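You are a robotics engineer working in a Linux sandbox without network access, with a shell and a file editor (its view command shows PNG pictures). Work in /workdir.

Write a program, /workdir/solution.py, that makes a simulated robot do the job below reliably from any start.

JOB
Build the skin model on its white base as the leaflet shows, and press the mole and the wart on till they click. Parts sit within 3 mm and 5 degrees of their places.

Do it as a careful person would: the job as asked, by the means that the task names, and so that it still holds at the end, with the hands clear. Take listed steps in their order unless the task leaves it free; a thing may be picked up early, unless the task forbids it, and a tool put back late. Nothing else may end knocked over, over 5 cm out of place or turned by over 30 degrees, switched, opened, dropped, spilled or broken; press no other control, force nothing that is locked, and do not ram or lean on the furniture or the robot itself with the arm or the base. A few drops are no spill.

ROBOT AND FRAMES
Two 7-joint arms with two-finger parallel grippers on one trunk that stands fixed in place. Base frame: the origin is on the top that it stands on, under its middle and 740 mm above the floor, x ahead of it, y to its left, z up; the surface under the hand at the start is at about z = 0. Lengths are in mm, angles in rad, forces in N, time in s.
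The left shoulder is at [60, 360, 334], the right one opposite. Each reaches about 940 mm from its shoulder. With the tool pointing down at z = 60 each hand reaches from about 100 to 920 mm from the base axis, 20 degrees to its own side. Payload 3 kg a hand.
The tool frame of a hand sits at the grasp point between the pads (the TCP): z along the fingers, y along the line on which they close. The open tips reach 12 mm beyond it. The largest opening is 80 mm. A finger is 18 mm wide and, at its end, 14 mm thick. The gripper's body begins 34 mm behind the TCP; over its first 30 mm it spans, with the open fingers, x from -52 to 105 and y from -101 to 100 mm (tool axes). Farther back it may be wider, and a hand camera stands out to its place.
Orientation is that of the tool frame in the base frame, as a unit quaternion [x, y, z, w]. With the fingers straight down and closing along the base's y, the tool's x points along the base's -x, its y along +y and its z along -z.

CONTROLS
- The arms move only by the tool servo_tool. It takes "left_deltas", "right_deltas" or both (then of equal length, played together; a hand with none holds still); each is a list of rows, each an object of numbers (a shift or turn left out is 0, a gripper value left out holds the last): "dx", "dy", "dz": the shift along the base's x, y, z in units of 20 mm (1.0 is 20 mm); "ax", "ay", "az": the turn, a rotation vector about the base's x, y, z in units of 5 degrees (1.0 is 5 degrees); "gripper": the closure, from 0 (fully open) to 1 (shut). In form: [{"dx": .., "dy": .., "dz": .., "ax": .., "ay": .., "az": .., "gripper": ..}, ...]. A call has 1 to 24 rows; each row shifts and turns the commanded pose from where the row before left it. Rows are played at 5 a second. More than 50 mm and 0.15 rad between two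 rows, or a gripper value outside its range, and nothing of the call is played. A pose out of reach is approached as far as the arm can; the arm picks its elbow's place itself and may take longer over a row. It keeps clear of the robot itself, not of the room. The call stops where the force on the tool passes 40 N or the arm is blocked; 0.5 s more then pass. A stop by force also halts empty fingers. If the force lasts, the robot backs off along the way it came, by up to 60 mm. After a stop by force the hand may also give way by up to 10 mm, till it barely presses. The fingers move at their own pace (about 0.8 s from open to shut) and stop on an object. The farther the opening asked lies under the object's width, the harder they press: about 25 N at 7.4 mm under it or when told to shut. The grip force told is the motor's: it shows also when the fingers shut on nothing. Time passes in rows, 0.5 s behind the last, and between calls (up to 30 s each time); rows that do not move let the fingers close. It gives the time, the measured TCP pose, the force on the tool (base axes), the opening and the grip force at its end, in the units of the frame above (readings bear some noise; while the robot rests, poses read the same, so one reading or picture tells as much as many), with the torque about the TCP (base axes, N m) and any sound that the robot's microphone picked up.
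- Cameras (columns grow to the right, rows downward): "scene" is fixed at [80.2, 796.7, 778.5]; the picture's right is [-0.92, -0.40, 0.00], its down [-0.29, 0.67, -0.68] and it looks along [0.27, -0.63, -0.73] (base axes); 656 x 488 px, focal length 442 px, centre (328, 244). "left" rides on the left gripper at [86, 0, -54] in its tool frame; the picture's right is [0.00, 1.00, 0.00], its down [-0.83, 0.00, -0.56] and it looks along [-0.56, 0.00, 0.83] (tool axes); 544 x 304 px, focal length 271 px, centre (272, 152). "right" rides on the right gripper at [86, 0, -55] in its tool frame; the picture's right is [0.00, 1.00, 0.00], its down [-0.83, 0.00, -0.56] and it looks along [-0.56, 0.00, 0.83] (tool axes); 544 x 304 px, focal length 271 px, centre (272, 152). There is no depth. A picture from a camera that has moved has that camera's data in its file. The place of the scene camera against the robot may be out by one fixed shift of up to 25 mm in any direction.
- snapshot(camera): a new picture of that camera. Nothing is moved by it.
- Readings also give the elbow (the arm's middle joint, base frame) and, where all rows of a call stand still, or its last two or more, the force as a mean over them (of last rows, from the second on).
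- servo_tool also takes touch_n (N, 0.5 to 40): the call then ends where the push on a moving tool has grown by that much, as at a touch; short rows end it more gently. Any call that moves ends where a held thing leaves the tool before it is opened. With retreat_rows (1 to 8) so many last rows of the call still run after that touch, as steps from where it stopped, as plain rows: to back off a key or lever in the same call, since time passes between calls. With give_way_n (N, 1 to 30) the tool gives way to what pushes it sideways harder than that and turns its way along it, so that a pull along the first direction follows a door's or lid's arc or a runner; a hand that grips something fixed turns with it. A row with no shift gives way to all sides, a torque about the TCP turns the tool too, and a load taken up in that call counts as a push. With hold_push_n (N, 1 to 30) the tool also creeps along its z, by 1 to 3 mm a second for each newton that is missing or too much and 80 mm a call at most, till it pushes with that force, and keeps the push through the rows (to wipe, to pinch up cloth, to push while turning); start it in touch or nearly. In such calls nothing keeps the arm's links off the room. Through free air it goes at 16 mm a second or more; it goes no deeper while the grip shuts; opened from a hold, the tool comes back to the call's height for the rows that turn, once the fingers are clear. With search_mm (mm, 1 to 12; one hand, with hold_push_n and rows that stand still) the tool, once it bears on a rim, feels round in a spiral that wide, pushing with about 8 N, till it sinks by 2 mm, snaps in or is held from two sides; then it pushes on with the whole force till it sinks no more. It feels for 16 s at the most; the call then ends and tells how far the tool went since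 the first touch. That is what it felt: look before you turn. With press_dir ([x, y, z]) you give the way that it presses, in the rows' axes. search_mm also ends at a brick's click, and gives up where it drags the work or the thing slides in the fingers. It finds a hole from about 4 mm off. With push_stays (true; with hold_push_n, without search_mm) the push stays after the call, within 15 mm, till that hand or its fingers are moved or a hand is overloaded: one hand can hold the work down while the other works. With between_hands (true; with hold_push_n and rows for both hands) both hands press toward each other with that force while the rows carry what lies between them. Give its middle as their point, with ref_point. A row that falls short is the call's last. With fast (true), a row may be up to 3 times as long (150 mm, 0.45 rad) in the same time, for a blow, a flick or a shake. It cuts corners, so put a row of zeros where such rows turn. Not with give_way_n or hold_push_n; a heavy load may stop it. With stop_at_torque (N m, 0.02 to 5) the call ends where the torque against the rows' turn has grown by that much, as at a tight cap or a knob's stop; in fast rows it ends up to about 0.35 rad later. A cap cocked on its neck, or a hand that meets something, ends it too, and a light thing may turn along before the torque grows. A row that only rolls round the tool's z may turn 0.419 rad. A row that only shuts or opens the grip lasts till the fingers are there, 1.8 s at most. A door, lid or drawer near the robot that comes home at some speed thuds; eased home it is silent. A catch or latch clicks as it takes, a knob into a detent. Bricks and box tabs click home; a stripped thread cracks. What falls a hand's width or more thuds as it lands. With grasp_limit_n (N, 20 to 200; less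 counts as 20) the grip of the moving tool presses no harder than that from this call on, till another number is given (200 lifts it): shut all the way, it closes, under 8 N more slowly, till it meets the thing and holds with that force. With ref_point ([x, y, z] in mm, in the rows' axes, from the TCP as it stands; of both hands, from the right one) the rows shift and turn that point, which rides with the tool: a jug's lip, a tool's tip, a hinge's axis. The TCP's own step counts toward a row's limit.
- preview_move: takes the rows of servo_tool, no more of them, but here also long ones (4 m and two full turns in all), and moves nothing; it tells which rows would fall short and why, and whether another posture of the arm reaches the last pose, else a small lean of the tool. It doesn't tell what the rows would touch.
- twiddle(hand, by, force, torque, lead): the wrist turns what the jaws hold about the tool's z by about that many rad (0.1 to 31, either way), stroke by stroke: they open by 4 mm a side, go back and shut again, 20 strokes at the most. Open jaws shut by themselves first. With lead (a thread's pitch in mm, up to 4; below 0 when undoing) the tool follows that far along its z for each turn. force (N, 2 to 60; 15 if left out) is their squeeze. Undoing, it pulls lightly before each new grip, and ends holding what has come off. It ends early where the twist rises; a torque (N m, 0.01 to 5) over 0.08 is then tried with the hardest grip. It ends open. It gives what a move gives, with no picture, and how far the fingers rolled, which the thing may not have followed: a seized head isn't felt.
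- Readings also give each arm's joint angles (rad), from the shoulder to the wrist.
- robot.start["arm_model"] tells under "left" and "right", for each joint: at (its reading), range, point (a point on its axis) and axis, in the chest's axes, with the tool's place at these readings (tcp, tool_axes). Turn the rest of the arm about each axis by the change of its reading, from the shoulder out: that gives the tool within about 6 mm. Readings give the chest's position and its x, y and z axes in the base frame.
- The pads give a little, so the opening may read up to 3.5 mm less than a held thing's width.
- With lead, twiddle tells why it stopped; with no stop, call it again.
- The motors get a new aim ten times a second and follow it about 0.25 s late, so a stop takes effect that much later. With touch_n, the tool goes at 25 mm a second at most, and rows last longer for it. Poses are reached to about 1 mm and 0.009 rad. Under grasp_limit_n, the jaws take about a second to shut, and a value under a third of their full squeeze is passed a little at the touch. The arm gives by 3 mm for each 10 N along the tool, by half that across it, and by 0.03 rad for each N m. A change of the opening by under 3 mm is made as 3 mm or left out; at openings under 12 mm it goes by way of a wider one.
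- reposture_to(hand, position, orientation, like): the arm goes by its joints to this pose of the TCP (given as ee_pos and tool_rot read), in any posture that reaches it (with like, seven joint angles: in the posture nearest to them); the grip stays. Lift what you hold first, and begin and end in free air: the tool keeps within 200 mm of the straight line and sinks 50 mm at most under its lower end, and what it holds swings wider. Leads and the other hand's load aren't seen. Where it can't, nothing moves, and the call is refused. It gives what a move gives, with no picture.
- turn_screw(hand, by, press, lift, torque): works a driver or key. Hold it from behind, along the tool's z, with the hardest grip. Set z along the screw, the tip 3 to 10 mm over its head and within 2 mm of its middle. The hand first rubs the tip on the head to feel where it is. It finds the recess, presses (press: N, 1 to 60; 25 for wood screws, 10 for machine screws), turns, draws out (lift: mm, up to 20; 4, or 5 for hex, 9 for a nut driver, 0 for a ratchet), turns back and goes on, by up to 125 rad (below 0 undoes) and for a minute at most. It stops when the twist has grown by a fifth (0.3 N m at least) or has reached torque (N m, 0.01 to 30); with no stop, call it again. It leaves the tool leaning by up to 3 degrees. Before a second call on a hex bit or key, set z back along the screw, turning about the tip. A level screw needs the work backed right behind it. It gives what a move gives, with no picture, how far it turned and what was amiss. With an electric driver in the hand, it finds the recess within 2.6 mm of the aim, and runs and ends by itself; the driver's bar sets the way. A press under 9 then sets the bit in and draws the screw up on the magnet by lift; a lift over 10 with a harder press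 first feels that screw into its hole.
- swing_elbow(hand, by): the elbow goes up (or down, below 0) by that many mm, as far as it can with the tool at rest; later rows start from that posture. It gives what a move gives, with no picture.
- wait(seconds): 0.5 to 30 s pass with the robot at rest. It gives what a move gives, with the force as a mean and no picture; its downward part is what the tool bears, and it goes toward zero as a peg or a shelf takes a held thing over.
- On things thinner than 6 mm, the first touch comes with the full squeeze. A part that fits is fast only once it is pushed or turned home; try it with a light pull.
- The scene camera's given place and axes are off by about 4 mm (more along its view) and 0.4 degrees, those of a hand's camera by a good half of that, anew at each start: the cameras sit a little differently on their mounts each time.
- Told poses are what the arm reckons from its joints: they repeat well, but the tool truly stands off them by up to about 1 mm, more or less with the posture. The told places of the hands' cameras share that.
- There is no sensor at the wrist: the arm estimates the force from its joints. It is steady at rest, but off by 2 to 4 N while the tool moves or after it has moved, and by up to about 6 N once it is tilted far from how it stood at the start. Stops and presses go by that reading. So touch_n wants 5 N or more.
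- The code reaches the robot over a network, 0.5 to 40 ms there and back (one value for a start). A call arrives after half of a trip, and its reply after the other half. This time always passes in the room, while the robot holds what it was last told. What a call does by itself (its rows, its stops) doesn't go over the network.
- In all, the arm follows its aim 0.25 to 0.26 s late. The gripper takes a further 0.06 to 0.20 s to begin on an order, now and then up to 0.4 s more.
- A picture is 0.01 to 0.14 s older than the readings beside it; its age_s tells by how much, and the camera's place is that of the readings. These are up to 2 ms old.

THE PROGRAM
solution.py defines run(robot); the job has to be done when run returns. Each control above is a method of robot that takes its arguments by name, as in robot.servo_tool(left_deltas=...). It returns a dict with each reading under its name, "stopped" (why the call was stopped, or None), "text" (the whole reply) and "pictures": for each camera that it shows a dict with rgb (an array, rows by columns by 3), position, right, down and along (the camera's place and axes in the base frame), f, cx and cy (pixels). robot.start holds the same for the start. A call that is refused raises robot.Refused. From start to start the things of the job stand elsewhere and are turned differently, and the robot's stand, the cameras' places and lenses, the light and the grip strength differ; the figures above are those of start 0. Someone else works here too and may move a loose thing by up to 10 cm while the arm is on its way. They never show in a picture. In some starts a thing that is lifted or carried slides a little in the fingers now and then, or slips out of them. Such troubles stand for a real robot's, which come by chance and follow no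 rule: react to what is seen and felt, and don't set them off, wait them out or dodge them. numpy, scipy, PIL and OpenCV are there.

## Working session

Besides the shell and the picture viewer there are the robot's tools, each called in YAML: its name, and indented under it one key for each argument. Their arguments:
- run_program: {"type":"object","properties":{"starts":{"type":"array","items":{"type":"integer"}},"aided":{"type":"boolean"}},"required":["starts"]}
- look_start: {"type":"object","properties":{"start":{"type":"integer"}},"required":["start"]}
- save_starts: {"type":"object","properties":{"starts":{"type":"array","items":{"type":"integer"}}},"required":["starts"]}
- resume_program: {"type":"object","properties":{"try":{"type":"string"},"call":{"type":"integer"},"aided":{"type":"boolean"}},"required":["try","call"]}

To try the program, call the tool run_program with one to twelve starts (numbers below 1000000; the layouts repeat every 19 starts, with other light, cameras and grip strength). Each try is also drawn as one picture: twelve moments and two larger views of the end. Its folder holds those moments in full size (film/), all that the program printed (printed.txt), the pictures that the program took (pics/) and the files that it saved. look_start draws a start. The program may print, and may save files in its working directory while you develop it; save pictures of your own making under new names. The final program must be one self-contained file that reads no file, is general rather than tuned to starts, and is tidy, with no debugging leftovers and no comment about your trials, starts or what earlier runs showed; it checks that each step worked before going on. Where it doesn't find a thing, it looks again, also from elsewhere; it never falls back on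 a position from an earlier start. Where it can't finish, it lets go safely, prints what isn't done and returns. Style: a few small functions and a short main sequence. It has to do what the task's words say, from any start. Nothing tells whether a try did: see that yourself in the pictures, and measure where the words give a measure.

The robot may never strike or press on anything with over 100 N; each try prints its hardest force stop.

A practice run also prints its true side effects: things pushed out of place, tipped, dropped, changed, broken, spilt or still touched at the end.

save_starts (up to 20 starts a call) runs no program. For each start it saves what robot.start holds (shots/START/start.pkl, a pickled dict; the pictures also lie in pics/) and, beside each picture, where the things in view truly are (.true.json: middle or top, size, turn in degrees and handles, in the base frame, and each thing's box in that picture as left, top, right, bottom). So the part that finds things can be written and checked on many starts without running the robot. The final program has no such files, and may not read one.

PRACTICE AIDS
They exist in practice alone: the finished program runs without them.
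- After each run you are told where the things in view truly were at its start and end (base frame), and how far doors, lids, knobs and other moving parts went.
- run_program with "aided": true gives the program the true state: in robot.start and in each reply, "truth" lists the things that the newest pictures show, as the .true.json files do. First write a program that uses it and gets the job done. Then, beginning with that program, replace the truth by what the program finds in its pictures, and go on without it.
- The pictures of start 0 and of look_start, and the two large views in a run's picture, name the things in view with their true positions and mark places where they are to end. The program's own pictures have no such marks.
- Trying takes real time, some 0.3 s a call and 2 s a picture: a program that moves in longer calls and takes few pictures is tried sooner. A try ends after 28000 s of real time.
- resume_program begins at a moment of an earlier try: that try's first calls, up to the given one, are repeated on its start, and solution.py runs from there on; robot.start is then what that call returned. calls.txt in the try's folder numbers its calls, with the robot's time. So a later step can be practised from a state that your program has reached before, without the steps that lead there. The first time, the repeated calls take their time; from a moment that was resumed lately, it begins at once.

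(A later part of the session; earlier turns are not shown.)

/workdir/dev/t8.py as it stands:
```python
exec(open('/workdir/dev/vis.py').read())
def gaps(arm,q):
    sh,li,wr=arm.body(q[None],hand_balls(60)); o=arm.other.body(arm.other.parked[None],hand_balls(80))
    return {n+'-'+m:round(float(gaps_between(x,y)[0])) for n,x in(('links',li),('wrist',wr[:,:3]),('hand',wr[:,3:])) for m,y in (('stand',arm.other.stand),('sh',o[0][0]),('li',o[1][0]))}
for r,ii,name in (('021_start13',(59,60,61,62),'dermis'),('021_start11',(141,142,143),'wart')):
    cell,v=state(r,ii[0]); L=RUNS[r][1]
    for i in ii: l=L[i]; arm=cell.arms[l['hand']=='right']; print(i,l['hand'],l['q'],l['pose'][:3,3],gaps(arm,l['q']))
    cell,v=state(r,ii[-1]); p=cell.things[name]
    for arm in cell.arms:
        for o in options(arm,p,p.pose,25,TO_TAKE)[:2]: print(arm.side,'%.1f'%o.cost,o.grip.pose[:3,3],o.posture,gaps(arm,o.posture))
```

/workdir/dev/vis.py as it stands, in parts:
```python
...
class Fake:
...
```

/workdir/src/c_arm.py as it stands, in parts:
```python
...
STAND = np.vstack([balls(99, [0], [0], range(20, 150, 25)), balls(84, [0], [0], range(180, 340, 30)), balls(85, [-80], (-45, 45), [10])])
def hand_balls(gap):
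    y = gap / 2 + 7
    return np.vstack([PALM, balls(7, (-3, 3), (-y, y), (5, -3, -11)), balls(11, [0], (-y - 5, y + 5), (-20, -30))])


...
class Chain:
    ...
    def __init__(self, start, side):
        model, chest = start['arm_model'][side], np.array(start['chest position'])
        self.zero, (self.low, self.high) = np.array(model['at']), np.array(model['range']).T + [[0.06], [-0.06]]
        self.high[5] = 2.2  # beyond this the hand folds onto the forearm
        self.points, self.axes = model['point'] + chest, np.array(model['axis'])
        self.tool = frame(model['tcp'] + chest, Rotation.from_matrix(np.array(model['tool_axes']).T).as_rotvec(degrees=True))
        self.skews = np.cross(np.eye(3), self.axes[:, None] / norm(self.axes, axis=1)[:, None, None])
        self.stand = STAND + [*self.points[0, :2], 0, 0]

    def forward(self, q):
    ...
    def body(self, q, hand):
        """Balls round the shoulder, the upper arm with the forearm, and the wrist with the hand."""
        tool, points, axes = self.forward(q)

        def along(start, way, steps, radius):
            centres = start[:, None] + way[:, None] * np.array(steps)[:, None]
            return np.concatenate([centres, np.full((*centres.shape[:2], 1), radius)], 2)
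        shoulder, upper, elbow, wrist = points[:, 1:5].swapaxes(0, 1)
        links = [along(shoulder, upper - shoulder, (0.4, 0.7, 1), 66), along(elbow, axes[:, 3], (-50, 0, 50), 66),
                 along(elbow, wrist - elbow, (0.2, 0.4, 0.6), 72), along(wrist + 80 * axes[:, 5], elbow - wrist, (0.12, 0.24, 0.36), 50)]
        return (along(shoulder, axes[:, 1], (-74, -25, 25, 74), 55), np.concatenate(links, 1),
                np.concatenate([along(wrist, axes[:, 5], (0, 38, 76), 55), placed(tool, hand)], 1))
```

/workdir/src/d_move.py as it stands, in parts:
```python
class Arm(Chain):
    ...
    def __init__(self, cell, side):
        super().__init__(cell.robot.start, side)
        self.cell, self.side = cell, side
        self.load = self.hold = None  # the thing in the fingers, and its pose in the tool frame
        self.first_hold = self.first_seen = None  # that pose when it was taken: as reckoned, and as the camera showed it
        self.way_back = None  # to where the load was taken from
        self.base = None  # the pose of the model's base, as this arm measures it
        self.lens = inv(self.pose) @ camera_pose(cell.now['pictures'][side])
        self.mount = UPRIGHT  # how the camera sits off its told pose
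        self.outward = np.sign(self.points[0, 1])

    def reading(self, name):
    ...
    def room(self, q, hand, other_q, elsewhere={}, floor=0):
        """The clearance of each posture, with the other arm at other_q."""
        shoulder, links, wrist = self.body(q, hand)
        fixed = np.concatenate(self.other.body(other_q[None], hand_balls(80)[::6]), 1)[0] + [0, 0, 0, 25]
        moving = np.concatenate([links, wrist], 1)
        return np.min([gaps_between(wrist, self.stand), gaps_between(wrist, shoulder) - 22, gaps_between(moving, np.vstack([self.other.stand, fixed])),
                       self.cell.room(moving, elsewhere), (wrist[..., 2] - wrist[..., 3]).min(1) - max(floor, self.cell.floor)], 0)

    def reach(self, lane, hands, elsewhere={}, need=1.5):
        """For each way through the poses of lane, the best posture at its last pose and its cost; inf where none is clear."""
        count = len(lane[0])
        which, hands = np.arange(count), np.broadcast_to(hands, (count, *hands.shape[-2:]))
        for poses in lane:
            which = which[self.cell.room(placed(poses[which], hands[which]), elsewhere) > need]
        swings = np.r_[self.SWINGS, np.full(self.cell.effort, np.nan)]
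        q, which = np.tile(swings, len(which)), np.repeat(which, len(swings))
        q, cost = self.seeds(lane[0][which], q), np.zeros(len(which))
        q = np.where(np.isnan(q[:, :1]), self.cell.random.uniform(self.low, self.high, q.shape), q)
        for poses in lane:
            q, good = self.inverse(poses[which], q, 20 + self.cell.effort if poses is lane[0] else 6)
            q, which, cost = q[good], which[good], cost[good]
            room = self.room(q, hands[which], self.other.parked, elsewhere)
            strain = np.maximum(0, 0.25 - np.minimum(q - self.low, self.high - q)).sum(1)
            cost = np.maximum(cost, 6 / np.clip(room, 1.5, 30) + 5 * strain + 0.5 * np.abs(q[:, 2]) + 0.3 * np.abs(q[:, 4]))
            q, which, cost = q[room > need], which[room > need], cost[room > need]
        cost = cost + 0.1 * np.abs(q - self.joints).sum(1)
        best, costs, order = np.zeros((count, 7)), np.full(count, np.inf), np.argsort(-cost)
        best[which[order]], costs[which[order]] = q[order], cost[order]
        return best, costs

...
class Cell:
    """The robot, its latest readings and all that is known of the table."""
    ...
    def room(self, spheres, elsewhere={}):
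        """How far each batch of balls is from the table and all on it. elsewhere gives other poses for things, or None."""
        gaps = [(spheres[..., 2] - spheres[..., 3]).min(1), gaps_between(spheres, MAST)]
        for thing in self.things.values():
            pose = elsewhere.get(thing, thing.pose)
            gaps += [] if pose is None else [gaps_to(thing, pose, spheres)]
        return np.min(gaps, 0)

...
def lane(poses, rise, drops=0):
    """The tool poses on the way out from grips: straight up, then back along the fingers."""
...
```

View /workdir/v/m.png

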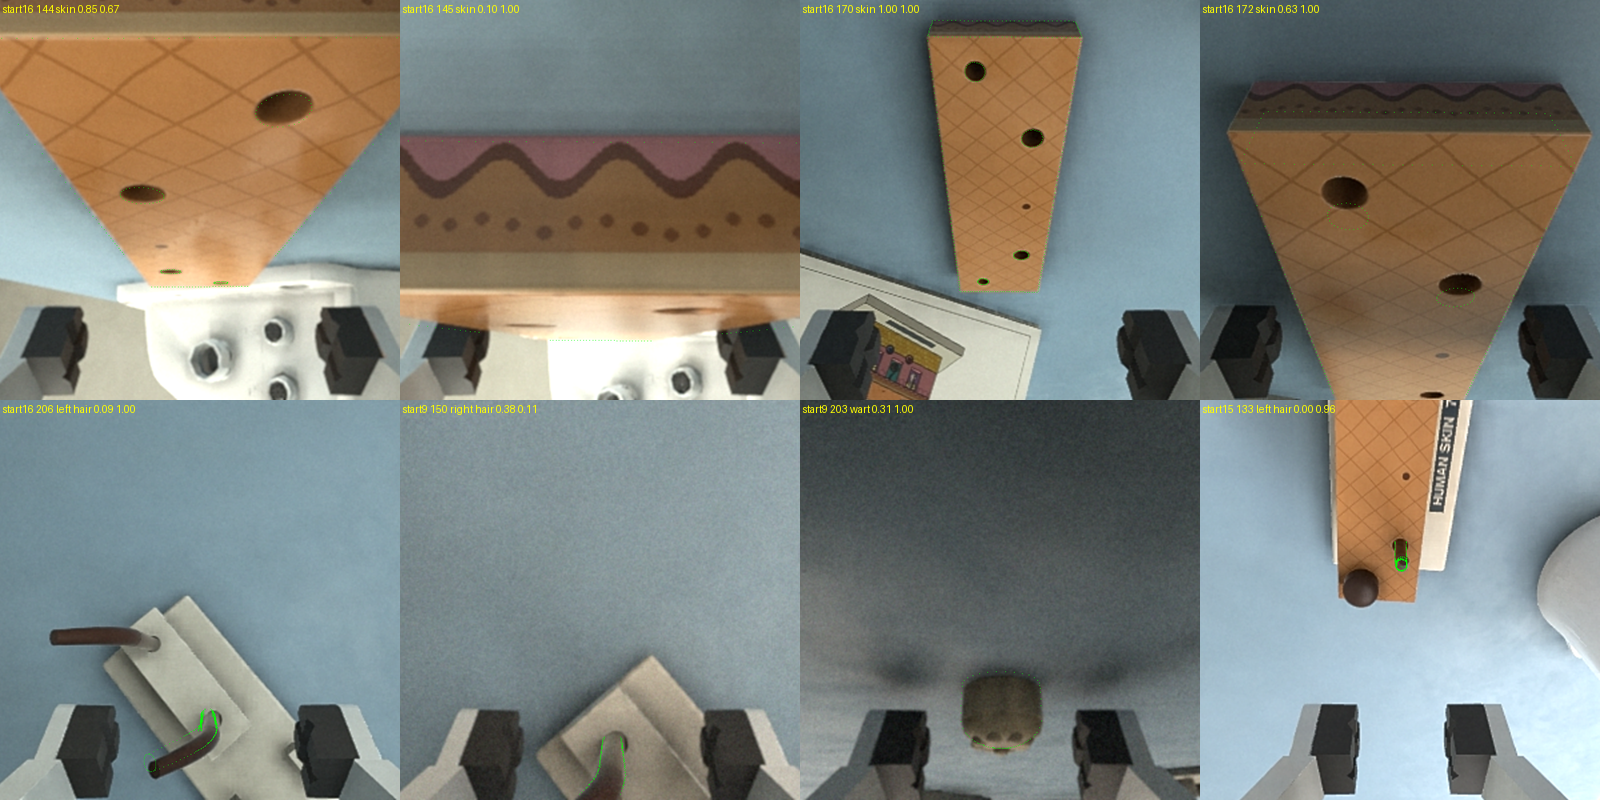

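View /workdir/v/a.png

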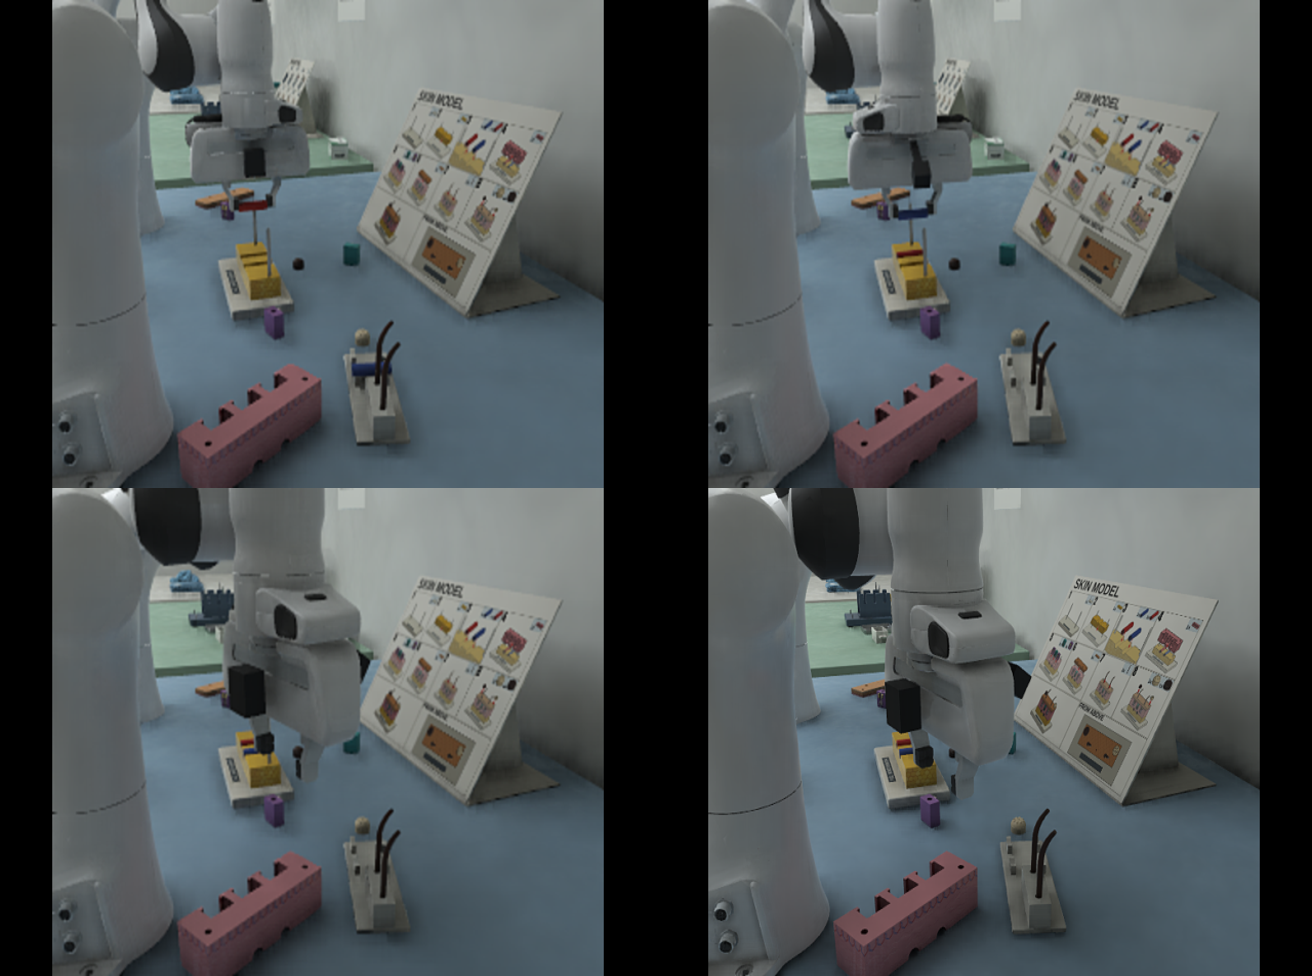

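```bash
cd /workdir && export OMP_NUM_THREADS=1 && python - <<'E'
p='src/c_arm.py'; s=open(p).read()
s=s.replace("        links = [along(shoulder","        inward = -self.outward * axes[:, 5]\n        links = [along(shoulder").replace("wrist + 80 * axes[:, 5]","wrist + 80 * inward").replace("along(wrist, axes[:, 5], (0, 38, 76), 55)","along(wrist, inward, (0, 38, 76), 55)")
s=s.replace("        self.stand = STAND + [*self.points[0, :2], 0, 0]\n","        self.stand, self.outward = STAND + [*self.points[0, :2], 0, 0], np.sign(self.points[0, 1])\n")
open(p,'w').write(s)
p='src/d_move.py'; s=open(p).read()
s=s.replace("        self.outward = np.sign(self.points[0, 1])\n","        self.setbacks = []  # tool poses at which a step went wrong\n")
s=s.replace("""        cost = cost + 0.1 * np.abs(q - self.joints).sum(1)
""","""        cost = cost + 0.1 * np.abs(q - self.joints).sum(1)
        for setback in self.setbacks:
            cost += 3 * (norm((lane[-1][which] - setback) / [1, 1, 1, 200], axis=(1, 2)) < 0.8)
""")
open(p,'w').write(s)
E
cat > dev/t9.py <<'E'
exec(open('/workdir/dev/vis.py').read())
cell=Cell(Fake(3))
R=[r for n in (3,11) for r in pickle.load(open(f'/workdir/runs/019_start{n}/rep.pkl','rb'))]
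rows=[(round(cell.arms[r['side']=='right'].room(np.linspace(r['q0'],r['q1'],8),hand_balls(80),r['oq']).min()),r['ok']) for r in R]
print(sorted(g for g,o in rows if not o)); print(sorted(g for g,o in rows if o)[:50])
E
python dev/t9.py; python dev/t8.py | cut -c1-260 | grep -v "^[0-9]* left" ; grep "hair" runs/021_start9/dbg.txt | grep -v TROUBLE | cut -c1-170 | tail -22; grep -h "inspect.*hair.*off goal" runs/021_start1[57]/dbg.txt | cut -c1-170
```

```text
[-29, -26, -25, -23, -19, -17, -14, -14, -14, -14, -13, -12, -11, -10, -7, -6, -4, -3, -3, -3, 1, 4, 7]
[-18, -17, -15, -14, -12, -11, -6, -6, -6, -6, -6, -6, -5, -5, -4, 0, 0, 0, 0, 0, 0, 0, 0, 0, 1, 1, 1, 2, 2, 2, 2, 3, 3, 4, 4, 4, 4, 4, 4, 4, 4, 4, 4, 5, 5, 5, 5, 5, 5, 5]
left 2.7 [-20.   0.  34.] [ 0.89  1.11  0.6   1.13 -0.16  0.93 -1.34] {'links-stand': 52, 'links-sh': 74, 'links-li': 165, 'wrist-stand': 38, 'wrist-sh': 68, 'wrist-li': 160, 'hand-stand': 47, 'hand-sh': 139, 'hand-li': 248}
left 2.7 [-20.   0.  34.] [1.13 1.01 0.19 1.13 0.31 0.94 1.59] {'links-stand': 35, 'links-sh': 60, 'links-li': 146, 'wrist-stand': 28, 'wrist-sh': 58, 'wrist-li': 147, 'hand-stand': 49, 'hand-sh': 100, 'hand-li': 231}
left 3.3 [ 0.  0. 20.] [ 0.6   0.91  0.77  1.76 -0.01  0.58 -1.49] {'links-stand': 107, 'links-sh': 100, 'links-li': 210, 'wrist-stand': 74, 'wrist-sh': 79, 'wrist-li': 193, 'hand-stand': 36, 'hand-sh': 152, 'hand-li': 262}
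left 3.8 [ 0.  0. 17.] [ 0.6   0.92  0.76  1.76 -0.01  0.58 -1.49] {'links-stand': 107, 'links-sh': 100, 'links-li': 210, 'wrist-stand': 74, 'wrist-sh': 79, 'wrist-li': 194, 'hand-stand': 35, 'hand-sh': 153, 'hand-li': 264}
right 4.3 [ 3.46  2.   18.  ] [ 0.42  0.19  0.02  2.78 -0.08  1.13 -0.01] {'links-stand': 441, 'links-sh': 414, 'links-li': 464, 'wrist-stand': 436, 'wrist-sh': 418, 'wrist-li': 534, 'hand-stand': 462, 'hand-sh': 489, 'hand-li': 617}
right 4.3 [ 4.  0. 18.] [ 0.14  0.18 -0.02  2.79  0.11  1.13  0.02] {'links-stand': 523, 'links-sh': 495, 'links-li': 500, 'wrist-stand': 529, 'wrist-sh': 513, 'wrist-li': 627, 'hand-stand': 514, 'hand-sh': 543, 'hand-li': 670}
 929 #147 c636 inspect right hair True 0.75 [ 340.9 -661.4    7.6] err [-1.3  0.2 -0.4 -1.3] tilt 2/0
 929 #147 c636 choose right hair right 8.2 [ 0.  0. 48.] [-0.1 -0.7 -0.7] 
 954 #152 c655 inspect right hair True 0.64 [ 340.9 -661.3    7.7] err [-1.3  0.3 -0.3 -1.6] tilt 2/0
 954 #152 c655 choose right hair right 8.2 [ 0.  0. 48.] [-0.1 -0.7 -0.7] 
 978 #157 c674 inspect right hair True 0.70 [ 341.2 -661.4    7.7] err [-1.2  0.3 -0.2 -1.8] tilt 2/1
 978 #157 c674 choose right hair right 8.2 [ 0.  0. 48.] [-0.1 -0.7 -0.7] 
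1003 #162 c693 inspect right hair True 0.69 [ 341.7 -661.1    7.4] err [-1.   0.6 -0.5 -1.2] tilt 2/1
1003 #162 c693 choose right hair right 8.2 [ 0.  0. 48.] [-0.1 -0.7 -0.7] 
1025 #167 c710 inspect right hair True 0.85 [ 341.4 -660.8    7.5] err [-1.2  0.7 -0.4 -0.8] tilt 2/1
1025 #167 c710 choose right hair right 8.2 [ 0.  0. 48.] [-0.1 -0.7 -0.7] 
1050 #172 c729 inspect right hair True 0.72 [ 341.4 -661.     7.6] err [-1.3  0.7 -0.3 -0.5] tilt 2/1
1050 #172 c729 choose right hair right 8.2 [ 0.  0. 48.] [-0.1 -0.7 -0.7] 
1073 #177 c746 inspect right hair True 0.85 [ 341.6 -661.3    7.7] err [-1.2  0.5 -0.2 -0.1] tilt 2/1
1073 #177 c746 choose right hair right 8.3 [ 0.  0. 48.] [-0.4 -0.7 -0.6] 
1125 #184 c782 inspect right hair True 0.65 [ 273.2 -291.5   65.7] err [ 1.3 -0.1 -0.3  6.2] tilt 4/0 off goal [ 2.  -1.1  0.8] [0.1 0.2 8.5]
1125 #184 c782 choose right hair left 2.4 [ 4.  0. 77.] [ 0.  0. -1.] 
1165 #191 c809 inspect right hair True 0.69 [ 273.  -291.9   65.5] err [ 1.1 -0.4 -0.5  6. ] tilt 4/0 off goal [ 0.5 -2.   0.6] [-0.   0.1 -0.1]
1165 #191 c809 DONE right hair
1336 #217 c936 inspect left hair True 0.79 [ 271.7 -211.3   65.7] err [ 0.6 -0.2 -0.4 -1.8] tilt 4/1 off goal [ 0.2 -0.8  0.7] [ 0.5 -0.1 -0.6]
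1336 #217 c936 DONE left hair
1341 #219 c940 inspect right hair True 0.66 [ 272.6 -291.7   65.8] err [ 0.7 -0.4 -0.2  4.8] tilt 4/0 off goal [ 0.  -1.8  0.9] [ 0.2  0.3 -1.3]
1341 #219 c940 DONE right hair
 641 #102 c419 inspect left hair False 0.70 [271.5 289.5  65. ] err [-0.4 -0.3 -1.1 -0.2] tilt 3/0 off goal [-0.2 -0.5 -0.1] [ 0.3 -0.1  1.3]
 653 #107 c429 inspect left hair True 0.77 [271.6 288.4  65.6] err [-0.1 -1.  -0.3 -0.3] tilt 3/0 off goal [-0.  -1.6  0.6] [-0.1  0.   1.1]
 706 #116 c463 inspect right hair True 0.75 [272.3 209.2  65.4] err [-0.4 -0.1 -0.6  1.1] tilt 2/0 off goal [-0.  -0.8  0.3] [-0.2 -0.   1.6]
 846 #132 c563 inspect left hair True 0.75 [271.7 289.   65.6] err [ 0.4 -0.5 -0.4  2.7] tilt 3/0 off goal [ 0.1 -1.   0.5] [0.  0.1 4.2]
 853 #135 c570 inspect left hair True 0.73 [272.  289.   65.3] err [ 0.2 -0.7 -0.8 -0.2] tilt 3/0 off goal [ 0.3 -0.9  0.2] [0.3 0.  1.3]
 858 #137 c574 inspect right hair True 0.72 [272.3 209.5  65.6] err [-0.6  0.3 -0.4  1.2] tilt 2/0 off goal [-0.1 -0.5  0.5] [-0.4 -0.1  1.7]
 748 #119 c499 inspect left hair False 0.66 [271.8 289.6  66. ] err [-0.1  0.2  0.1 -0.1] tilt 3/0 off goal [-0.1 -1.1  0.8] [-0.1 -0.  -0.3]
 762 #124 c509 inspect left hair True 0.69 [271.8 290.1  65.8] err [-0.3  0.4 -0.2 -0.8] tilt 3/0 off goal [-0.1 -0.5  0.6] [ 0.2 -0.  -1. ]
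 834 #133 c551 inspect right hair True 0.73 [272.3 208.6  66.2] err [-0.6 -0.1  0.3 -1.8] tilt 2/1 off goal [ 0.  -2.   1.1] [-0.9  0.1  0. ]
 965 #149 c646 inspect left hair True 0.55 [271.6 290.4  66.3] err [-0.3  0.6  0.3 -0.8] tilt 3/0 off goal [-0.3 -0.2  1.1] [0.3 0.  0. ]
 970 #151 c650 inspect right hair True 0.69 [271.8 209.5  66.5] err [-0.8  0.6  0.6 -0.9] tilt 2/1 off goal [-0.4 -1.2  1.3] [-0.8  0.3  0.9]
```

```bash
cd /workdir && wc -l src/*.py && cat dev/mk.sh && cat src/a_geo.py src/b_parts.py
```

```text
  115 src/a_geo.py
  109 src/b_parts.py
   93 src/c_arm.py
  224 src/d_move.py
  168 src/e_see.py
   84 src/f_plan.py
   93 src/g_find.py
  108 src/h_track.py
  157 src/i_job.py
 1151 total
#!/bin/bash
# usage: mk.sh extra files...
cd /workdir; cat src/[a-x]_*.py "$@" > solution.py; python -m py_compile solution.py && rm -rf __pycache__
"""Builds the skin model on its base: layers, vessels, blocks, hairs, mole and wart.

Lengths are in mm and angles in degrees, joint angles in rad. Poses are 4 x 4 matrices.
A part's frame has x to the right as seen from the label, y to the back and z up.
"""
from collections import namedtuple
from dataclasses import dataclass
from itertools import product

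import cv2
import numpy as np
from numpy.linalg import inv, norm
from scipy.sparse.csgraph import dijkstra
from scipy.spatial.transform import Rotation

X, Y, Z = np.eye(3)
UPRIGHT, DOWN = np.eye(4), np.diag([-1.0, 1, -1, 1])


class Trouble(Exception):
    """A step did not go as it should."""


class Lost(Trouble):
    """A part is nowhere to be seen."""


# ---------------------------------------------------------------- poses and shapes

def frame(at=(0, 0, 0), turn=(0, 0, 0)):
    pose = np.eye(4)
    pose[:3, :3] = cv2.Rodrigues(np.radians(np.array(turn, float)))[0]
    pose[:3, 3] = at
    return pose


def aimed(at, heading, tilt=0):
    """A tool pose that points down, leaning by tilt, with its camera on the side opposite the heading."""
    return frame(at, heading * Z) @ frame(turn=tilt * Y) @ DOWN


def raised(pose, by):
    return frame(by * Z) @ pose


def apply(pose, points):
    return points @ pose[..., :3, :3].swapaxes(-1, -2) + pose[..., None, :3, 3]


def change(start, end):
    """The shift and the rotation vector that lead from one pose to another."""
    turn = Rotation.from_matrix(end[:3, :3] @ start[:3, :3].T)
    return end[:3, 3] - start[:3, 3], turn.as_rotvec(degrees=True)


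def unit(vectors):
    return vectors / np.maximum(norm(vectors, axis=-1, keepdims=True), 1e-9)


def grid(*axes):
    return np.array(list(product(*axes)), float)


def balls(radius, *axes):
    centres = grid(*axes)
    return np.c_[centres, np.full(len(centres), radius)]


def solid(low, high, pose=UPRIGHT):
    """A box, as the pose of its middle and its half size."""
    low, high = np.array(low, float), np.array(high, float)
    return pose @ frame((low + high) / 2), (high - low) / 2


def line(*corners, faces=(Z, Z)):
    """Samples of an edge. Each holds a point, the edge's direction and the normals of the two faces that meet there."""
    corners, rows = np.array(corners, float), []
    for start, end in zip(corners, corners[1:]):
        count = min(60, 1 + int(norm(end - start) / 1.5))
        rows += [(start + (end - start) * (i + 0.5) / count, unit(end - start), *faces) for i in range(count)]
    return np.array(rows)


def moved(pose, edges):
    return edges @ pose[:3, :3].T + np.outer([1, 0, 0, 0], pose[:3, 3])


def box(at, half):
    """Samples of a box's edges and faces. Those of a face have no direction."""
    rows = []
    for a, b, c in (X, Y, Z), (Y, Z, X), (Z, X, Y):
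        rows += [line((i * b + j * c - a) * half, (i * b + j * c + a) * half, faces=(i * b, j * c)) for i, j in grid((-1, 1), (-1, 1))]
        steps = [np.linspace(-0.7, 0.7, 2 + int(half @ axis / 10)) for axis in (b, c)]
        rows.append([((i * a + j * b + k * c) * half, 0 * a, i * a, i * a) for i, j, k in grid((-1, 1), *steps)])
    return moved(at, np.vstack(rows))


def ring(at, radius, face=Z, wall=False):
    """The edge of a hole in a face, or with wall the edge of a round body."""
    spokes = np.array([frame(turn=angle * Z)[:3, 0] for angle in range(0, 360, 12)])
    return np.array([(at + radius * spoke, np.cross(Z, spoke), face, spoke if wall else face) for spoke in spokes])


def tube(*spine):
    """Samples of a round body through rows of x, z and radius."""
    spine, rows = np.array(spine, float), []
    for start, end in zip(spine, spine[1:]):
        run, rise, widening = end - start
        count, lean = 1 + int(norm(end - start) / 2), frame(turn=np.degrees(np.arctan2(run, rise)) * Y)
        for x, z, radius in start + np.outer(np.arange(count) + 0.5, end - start) / count:
            points, _, _, spokes = ring(0, radius, wall=True).swapaxes(0, 1)
            normals = unit(spokes * np.hypot(run, rise) - widening * Z)
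            rows.append(moved(frame((x, 0, z)) @ lean, np.stack([points, 0 * points, normals, normals], 1)))
    ends = [ring(0, spine[0, 2], -Z, True), ring(0, spine[-1, 2], Z, True)]
    return np.vstack([*rows, moved(frame((spine[0, 0], 0, spine[0, 1])), ends[0]), moved(frame((spine[-1, 0], 0, spine[-1, 1])) @ lean, ends[1])])


# ---------------------------------------------------------------- the things

Grip = namedtuple('Grip', 'pose width cost drop kind')  # drop: how far above its place the part is let go, as the fingers can't follow it
TILTS = (0, 12, -12, 24, -23, 35, -33, 45)


@dataclass(eq=False)
class Thing:
    name: str
    colours: str
    solids: list  # boxes that bound it
    shape: np.ndarray
    marks: np.ndarray = None  # inner edges, which tell its front from its back
    grips: list = ()
    place: np.ndarray = None  # its pose on the base
    travel: float = 20  # from how far above its place it goes straight down
    lift: float = 25
    stances: tuple = (UPRIGHT,)  # the ways it can rest on the table
    seats: tuple = ()  # the places for it on the parts rest
    yaws: range = range(0, 180, 30)  # turns that look different
    relief: np.ndarray = None  # points of another colour that stand out from its front
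    clicks: bool = False  # it has to be pressed on till it clicks
    pose: np.ndarray = None  # where it stands; None while it is held or missing
    near: np.ndarray = None  # the point where it was last known to be
    goal: np.ndarray = None  # the pose on the model to which it was last carried

    def __post_init__(self):
        self.hull = np.vstack([apply(at, grid(*[np.linspace(-h, h, 2 + min(9, int(h // 9))) for h in half])) for at, half in self.solids])


def grips(points, headings, width, cost=0, tilts=TILTS, drop=0):
    return [(aimed(at, heading, tilt), width, cost + abs(tilt) / 15 + rank / 4, drop)
            for rank, at in enumerate(points) for heading in headings for tilt in tilts]


def alike(holds, turns=((UPRIGHT, 0),)):
    """The grips, repeated by each of the part's symmetries. Grips of one kind hold it alike."""
    return [Grip(turn @ pose, width, cost + extra, drop, kind) for kind, (pose, width, cost, drop) in enumerate(holds) for turn, extra in turns]


def layer(name, colour, level, height, features, xs, zs):
    body = solid((-80, -25, 0), (80, 25, height))
    marks = np.vstack([ring((x, 10, height), 3.5) for x in (-68, 68)] + features)
    holds = [hold for x in xs for hold in grips([(x, 0, z) for z in zs], (0, 180), 50, (x / 20) ** 2)]
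    return Thing(name, colour, [body], box(*body), marks, alike(holds), frame((0, 8, level)), 123 - level)


def vessel(name, colour, x):
    holds = grips([(0, 0, 7), (0, 0, 10)], [0], 50, tilts=[0], drop=7)
    holds += grips([(0, y, 9) for y in (0, 10, -10, 19, -19)], [90], 14, 3, drop=8)
    turns = [(frame(turn=flip * Z) @ frame(turn=roll * Y), abs(roll) / 15) for flip in (0, 180) for roll in TILTS]
    edges = moved(frame(turn=90 * X), tube((0, -25, 7), (0, 25, 7)))
    return Thing(name, colour, [solid((-6, -25, -6), (6, 25, 6))], edges, None, alike(holds, turns), frame((x, 8, 48)), 19,
                 stances=[frame(7 * Z)], seats=[frame((-66, 0, 20)), frame((-21, 0, 20))])


def block(name, colour, x):
    holds = grips([(0, 0, 35), (0, 0, 38)], (90, -90), 28.6, drop=13) + grips([(0, 0, 24)], (90, -90), 28.6, 1, drop=13)
    holds += grips([(0, -1.5, 22)], (0, 180), 19.5, 2, drop=13)
    body = solid((-14.3, -8.25, 0), (14.3, 8.25, 34))
    return Thing(name, colour, [body, solid((-8, -11.5, 3), (8, -8, 33))], box(*body), None, alike(holds), frame((x, -3.85, 58)), 41,
                 relief=np.vstack([grid((-0.7, 0.7), [-10.2], (28, 30, 32)), grid((-3, 0, 3), [-10.2], (7, 10, 13))]))


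def hair(name, x):
    solids = [solid((-3.5, -3.5, 0), (4.5, 3.5, 70)), solid((-2, -3.2, 70), (10, 3.2, 84)), solid((4, -3, 84), (16.5, 3, 96))]
    edges = tube((0, 0, 1.8), (0, 3, 3.2), (0, 56, 3.2), (0.8, 64, 3.1), (2.8, 72, 3), (6.2, 80, 2.8), (11, 88, 2.5), (16, 94.5, 2.2))
    holds = grips([(4, 0, 77), (1, 0, 71), (0, 0, 66)], (0, 180), 7) + grips([(0, 0, 48)], range(0, 360, 20), 32, 1, (45, 55), drop=10)
    return Thing(name, 'brown black', solids, edges, None, alike(holds), frame((x, -3.85, 65)), 48, lift=48,
                 stances=[], seats=[frame((32, 0, 8)), frame((76, 0, 8))], yaws=range(0, 360, 60))


def cap(name, colour, x, radius, height):
    dome = [(0, 9 + (height - 9) * np.sin(angle), radius * np.cos(angle)) for angle in np.linspace(0, 1.4, 7)]
    holds = grips([(0, 0, 14), (0, 0, 17), (0, 0, 20)], [0], 2 * radius) + grips([(4, 0, 18)], [0], 2 * radius, 1, [55])
    turns = [(frame(turn=yaw * Z), 0) for yaw in range(0, 360, 15)]
    return Thing(name, colour, [solid((-9, -9, 0), (9, 9, 16))], tube((0, 0, radius), *dome)[:-30], None, alike(holds, turns), frame((x, 18, 107)), 17,
                 yaws=[0], clicks=True)


def the_parts():
    """The parts in the leaflet's order."""
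    grooves = [line((x, -25, 30), (x, 25, 30)) for x in (-27.5, -12.5, 12.5, 27.5)]
    pockets = [line((x - 14.9, -20.6, 44), (x - 14.9, -3.1, 44), (x + 14.9, -3.1, 44), (x + 14.9, -20.6, 44)) for x in (-40, 0, 40)]
    return [layer('fat', 'yellow', 18, 30, grooves, (0, 8, -8, 20, -20, 36, -36, 60, -60), (26, 30)),
            vessel('artery', 'red', -20), vessel('vein', 'blue', 20),
            layer('dermis', 'pink', 48, 44, pockets, (20, -20, 62, -62), (34, 42)),
            block('left follicle', 'purple', -40), block('gland', 'teal', 0), block('right follicle', 'purple', 40),
            layer('skin', 'orange beige', 92, 14, [ring((x, -12, 14), 4.3) for x in (-40, 40)], (0, 20, -20, 40, -40, 60, -60), (14.5, 17.5, 20)),
            hair('left hair', -40), hair('right hair', 40), cap('mole', 'brown', -68, 10, 15), cap('wart', 'beige', 68, 11, 16.5)]


def the_fixtures():
    posts = [solid((x - 3, 15, 18), (x + 3, 21, 115)) for x in (-68, 68)]
    rods = np.vstack([moved(frame((x, 18, 0)), tube((0, 20, 3), (0, 110, 3))[:-60]) for x in (-68, 68)])
    label = line((-50, -40.8, 18), (50, -40.8, 18), (50, -29.3, 18), (-50, -29.3, 18), (-50, -40.8, 18))
    tray, stand = solid((-85, -30, 0), (85, 30, 4)), solid((15, -12, 4), (85, 12, 32))
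    cradles = [solid((-85, y - 3, 4), (-2, y + 3, 20)) for y in (-19, 19)]
    slope = frame((0, -96, 0), 63 * X)
    sheet = box(*solid((-210, 0, -2), (210, 297, 0), slope))
    return [Thing('leaflet', 'white', [solid((-215, -5, -8), (215, 300, 5), slope), solid((-215, -20, 0), (215, 100, 150))],
                  sheet[(sheet[:, 0, 2] < 130)]),
            Thing('tub', 'teal', [solid((-45, -45, 0), (45, 45, 142))], tube((0, 122, 41), (0, 140, 41)), yaws=[0]),
            Thing('base', 'white', [solid((-105, -50, 0), (105, 50, 18))] + posts,
                  box(*solid((-104.6, -49.6, 0.4), (104.6, 49.6, 17.6))), np.vstack([rods, label])),
            Thing('rest', 'white', [tray, stand] + cradles, box(*tray), box(*stand)),
            Thing('wall', None, [solid((x, -1500, z), (1000, 1500, 1500)) for x, z in ((780, 0), (680, 510), (590, 600))], None, pose=UPRIGHT)]
```

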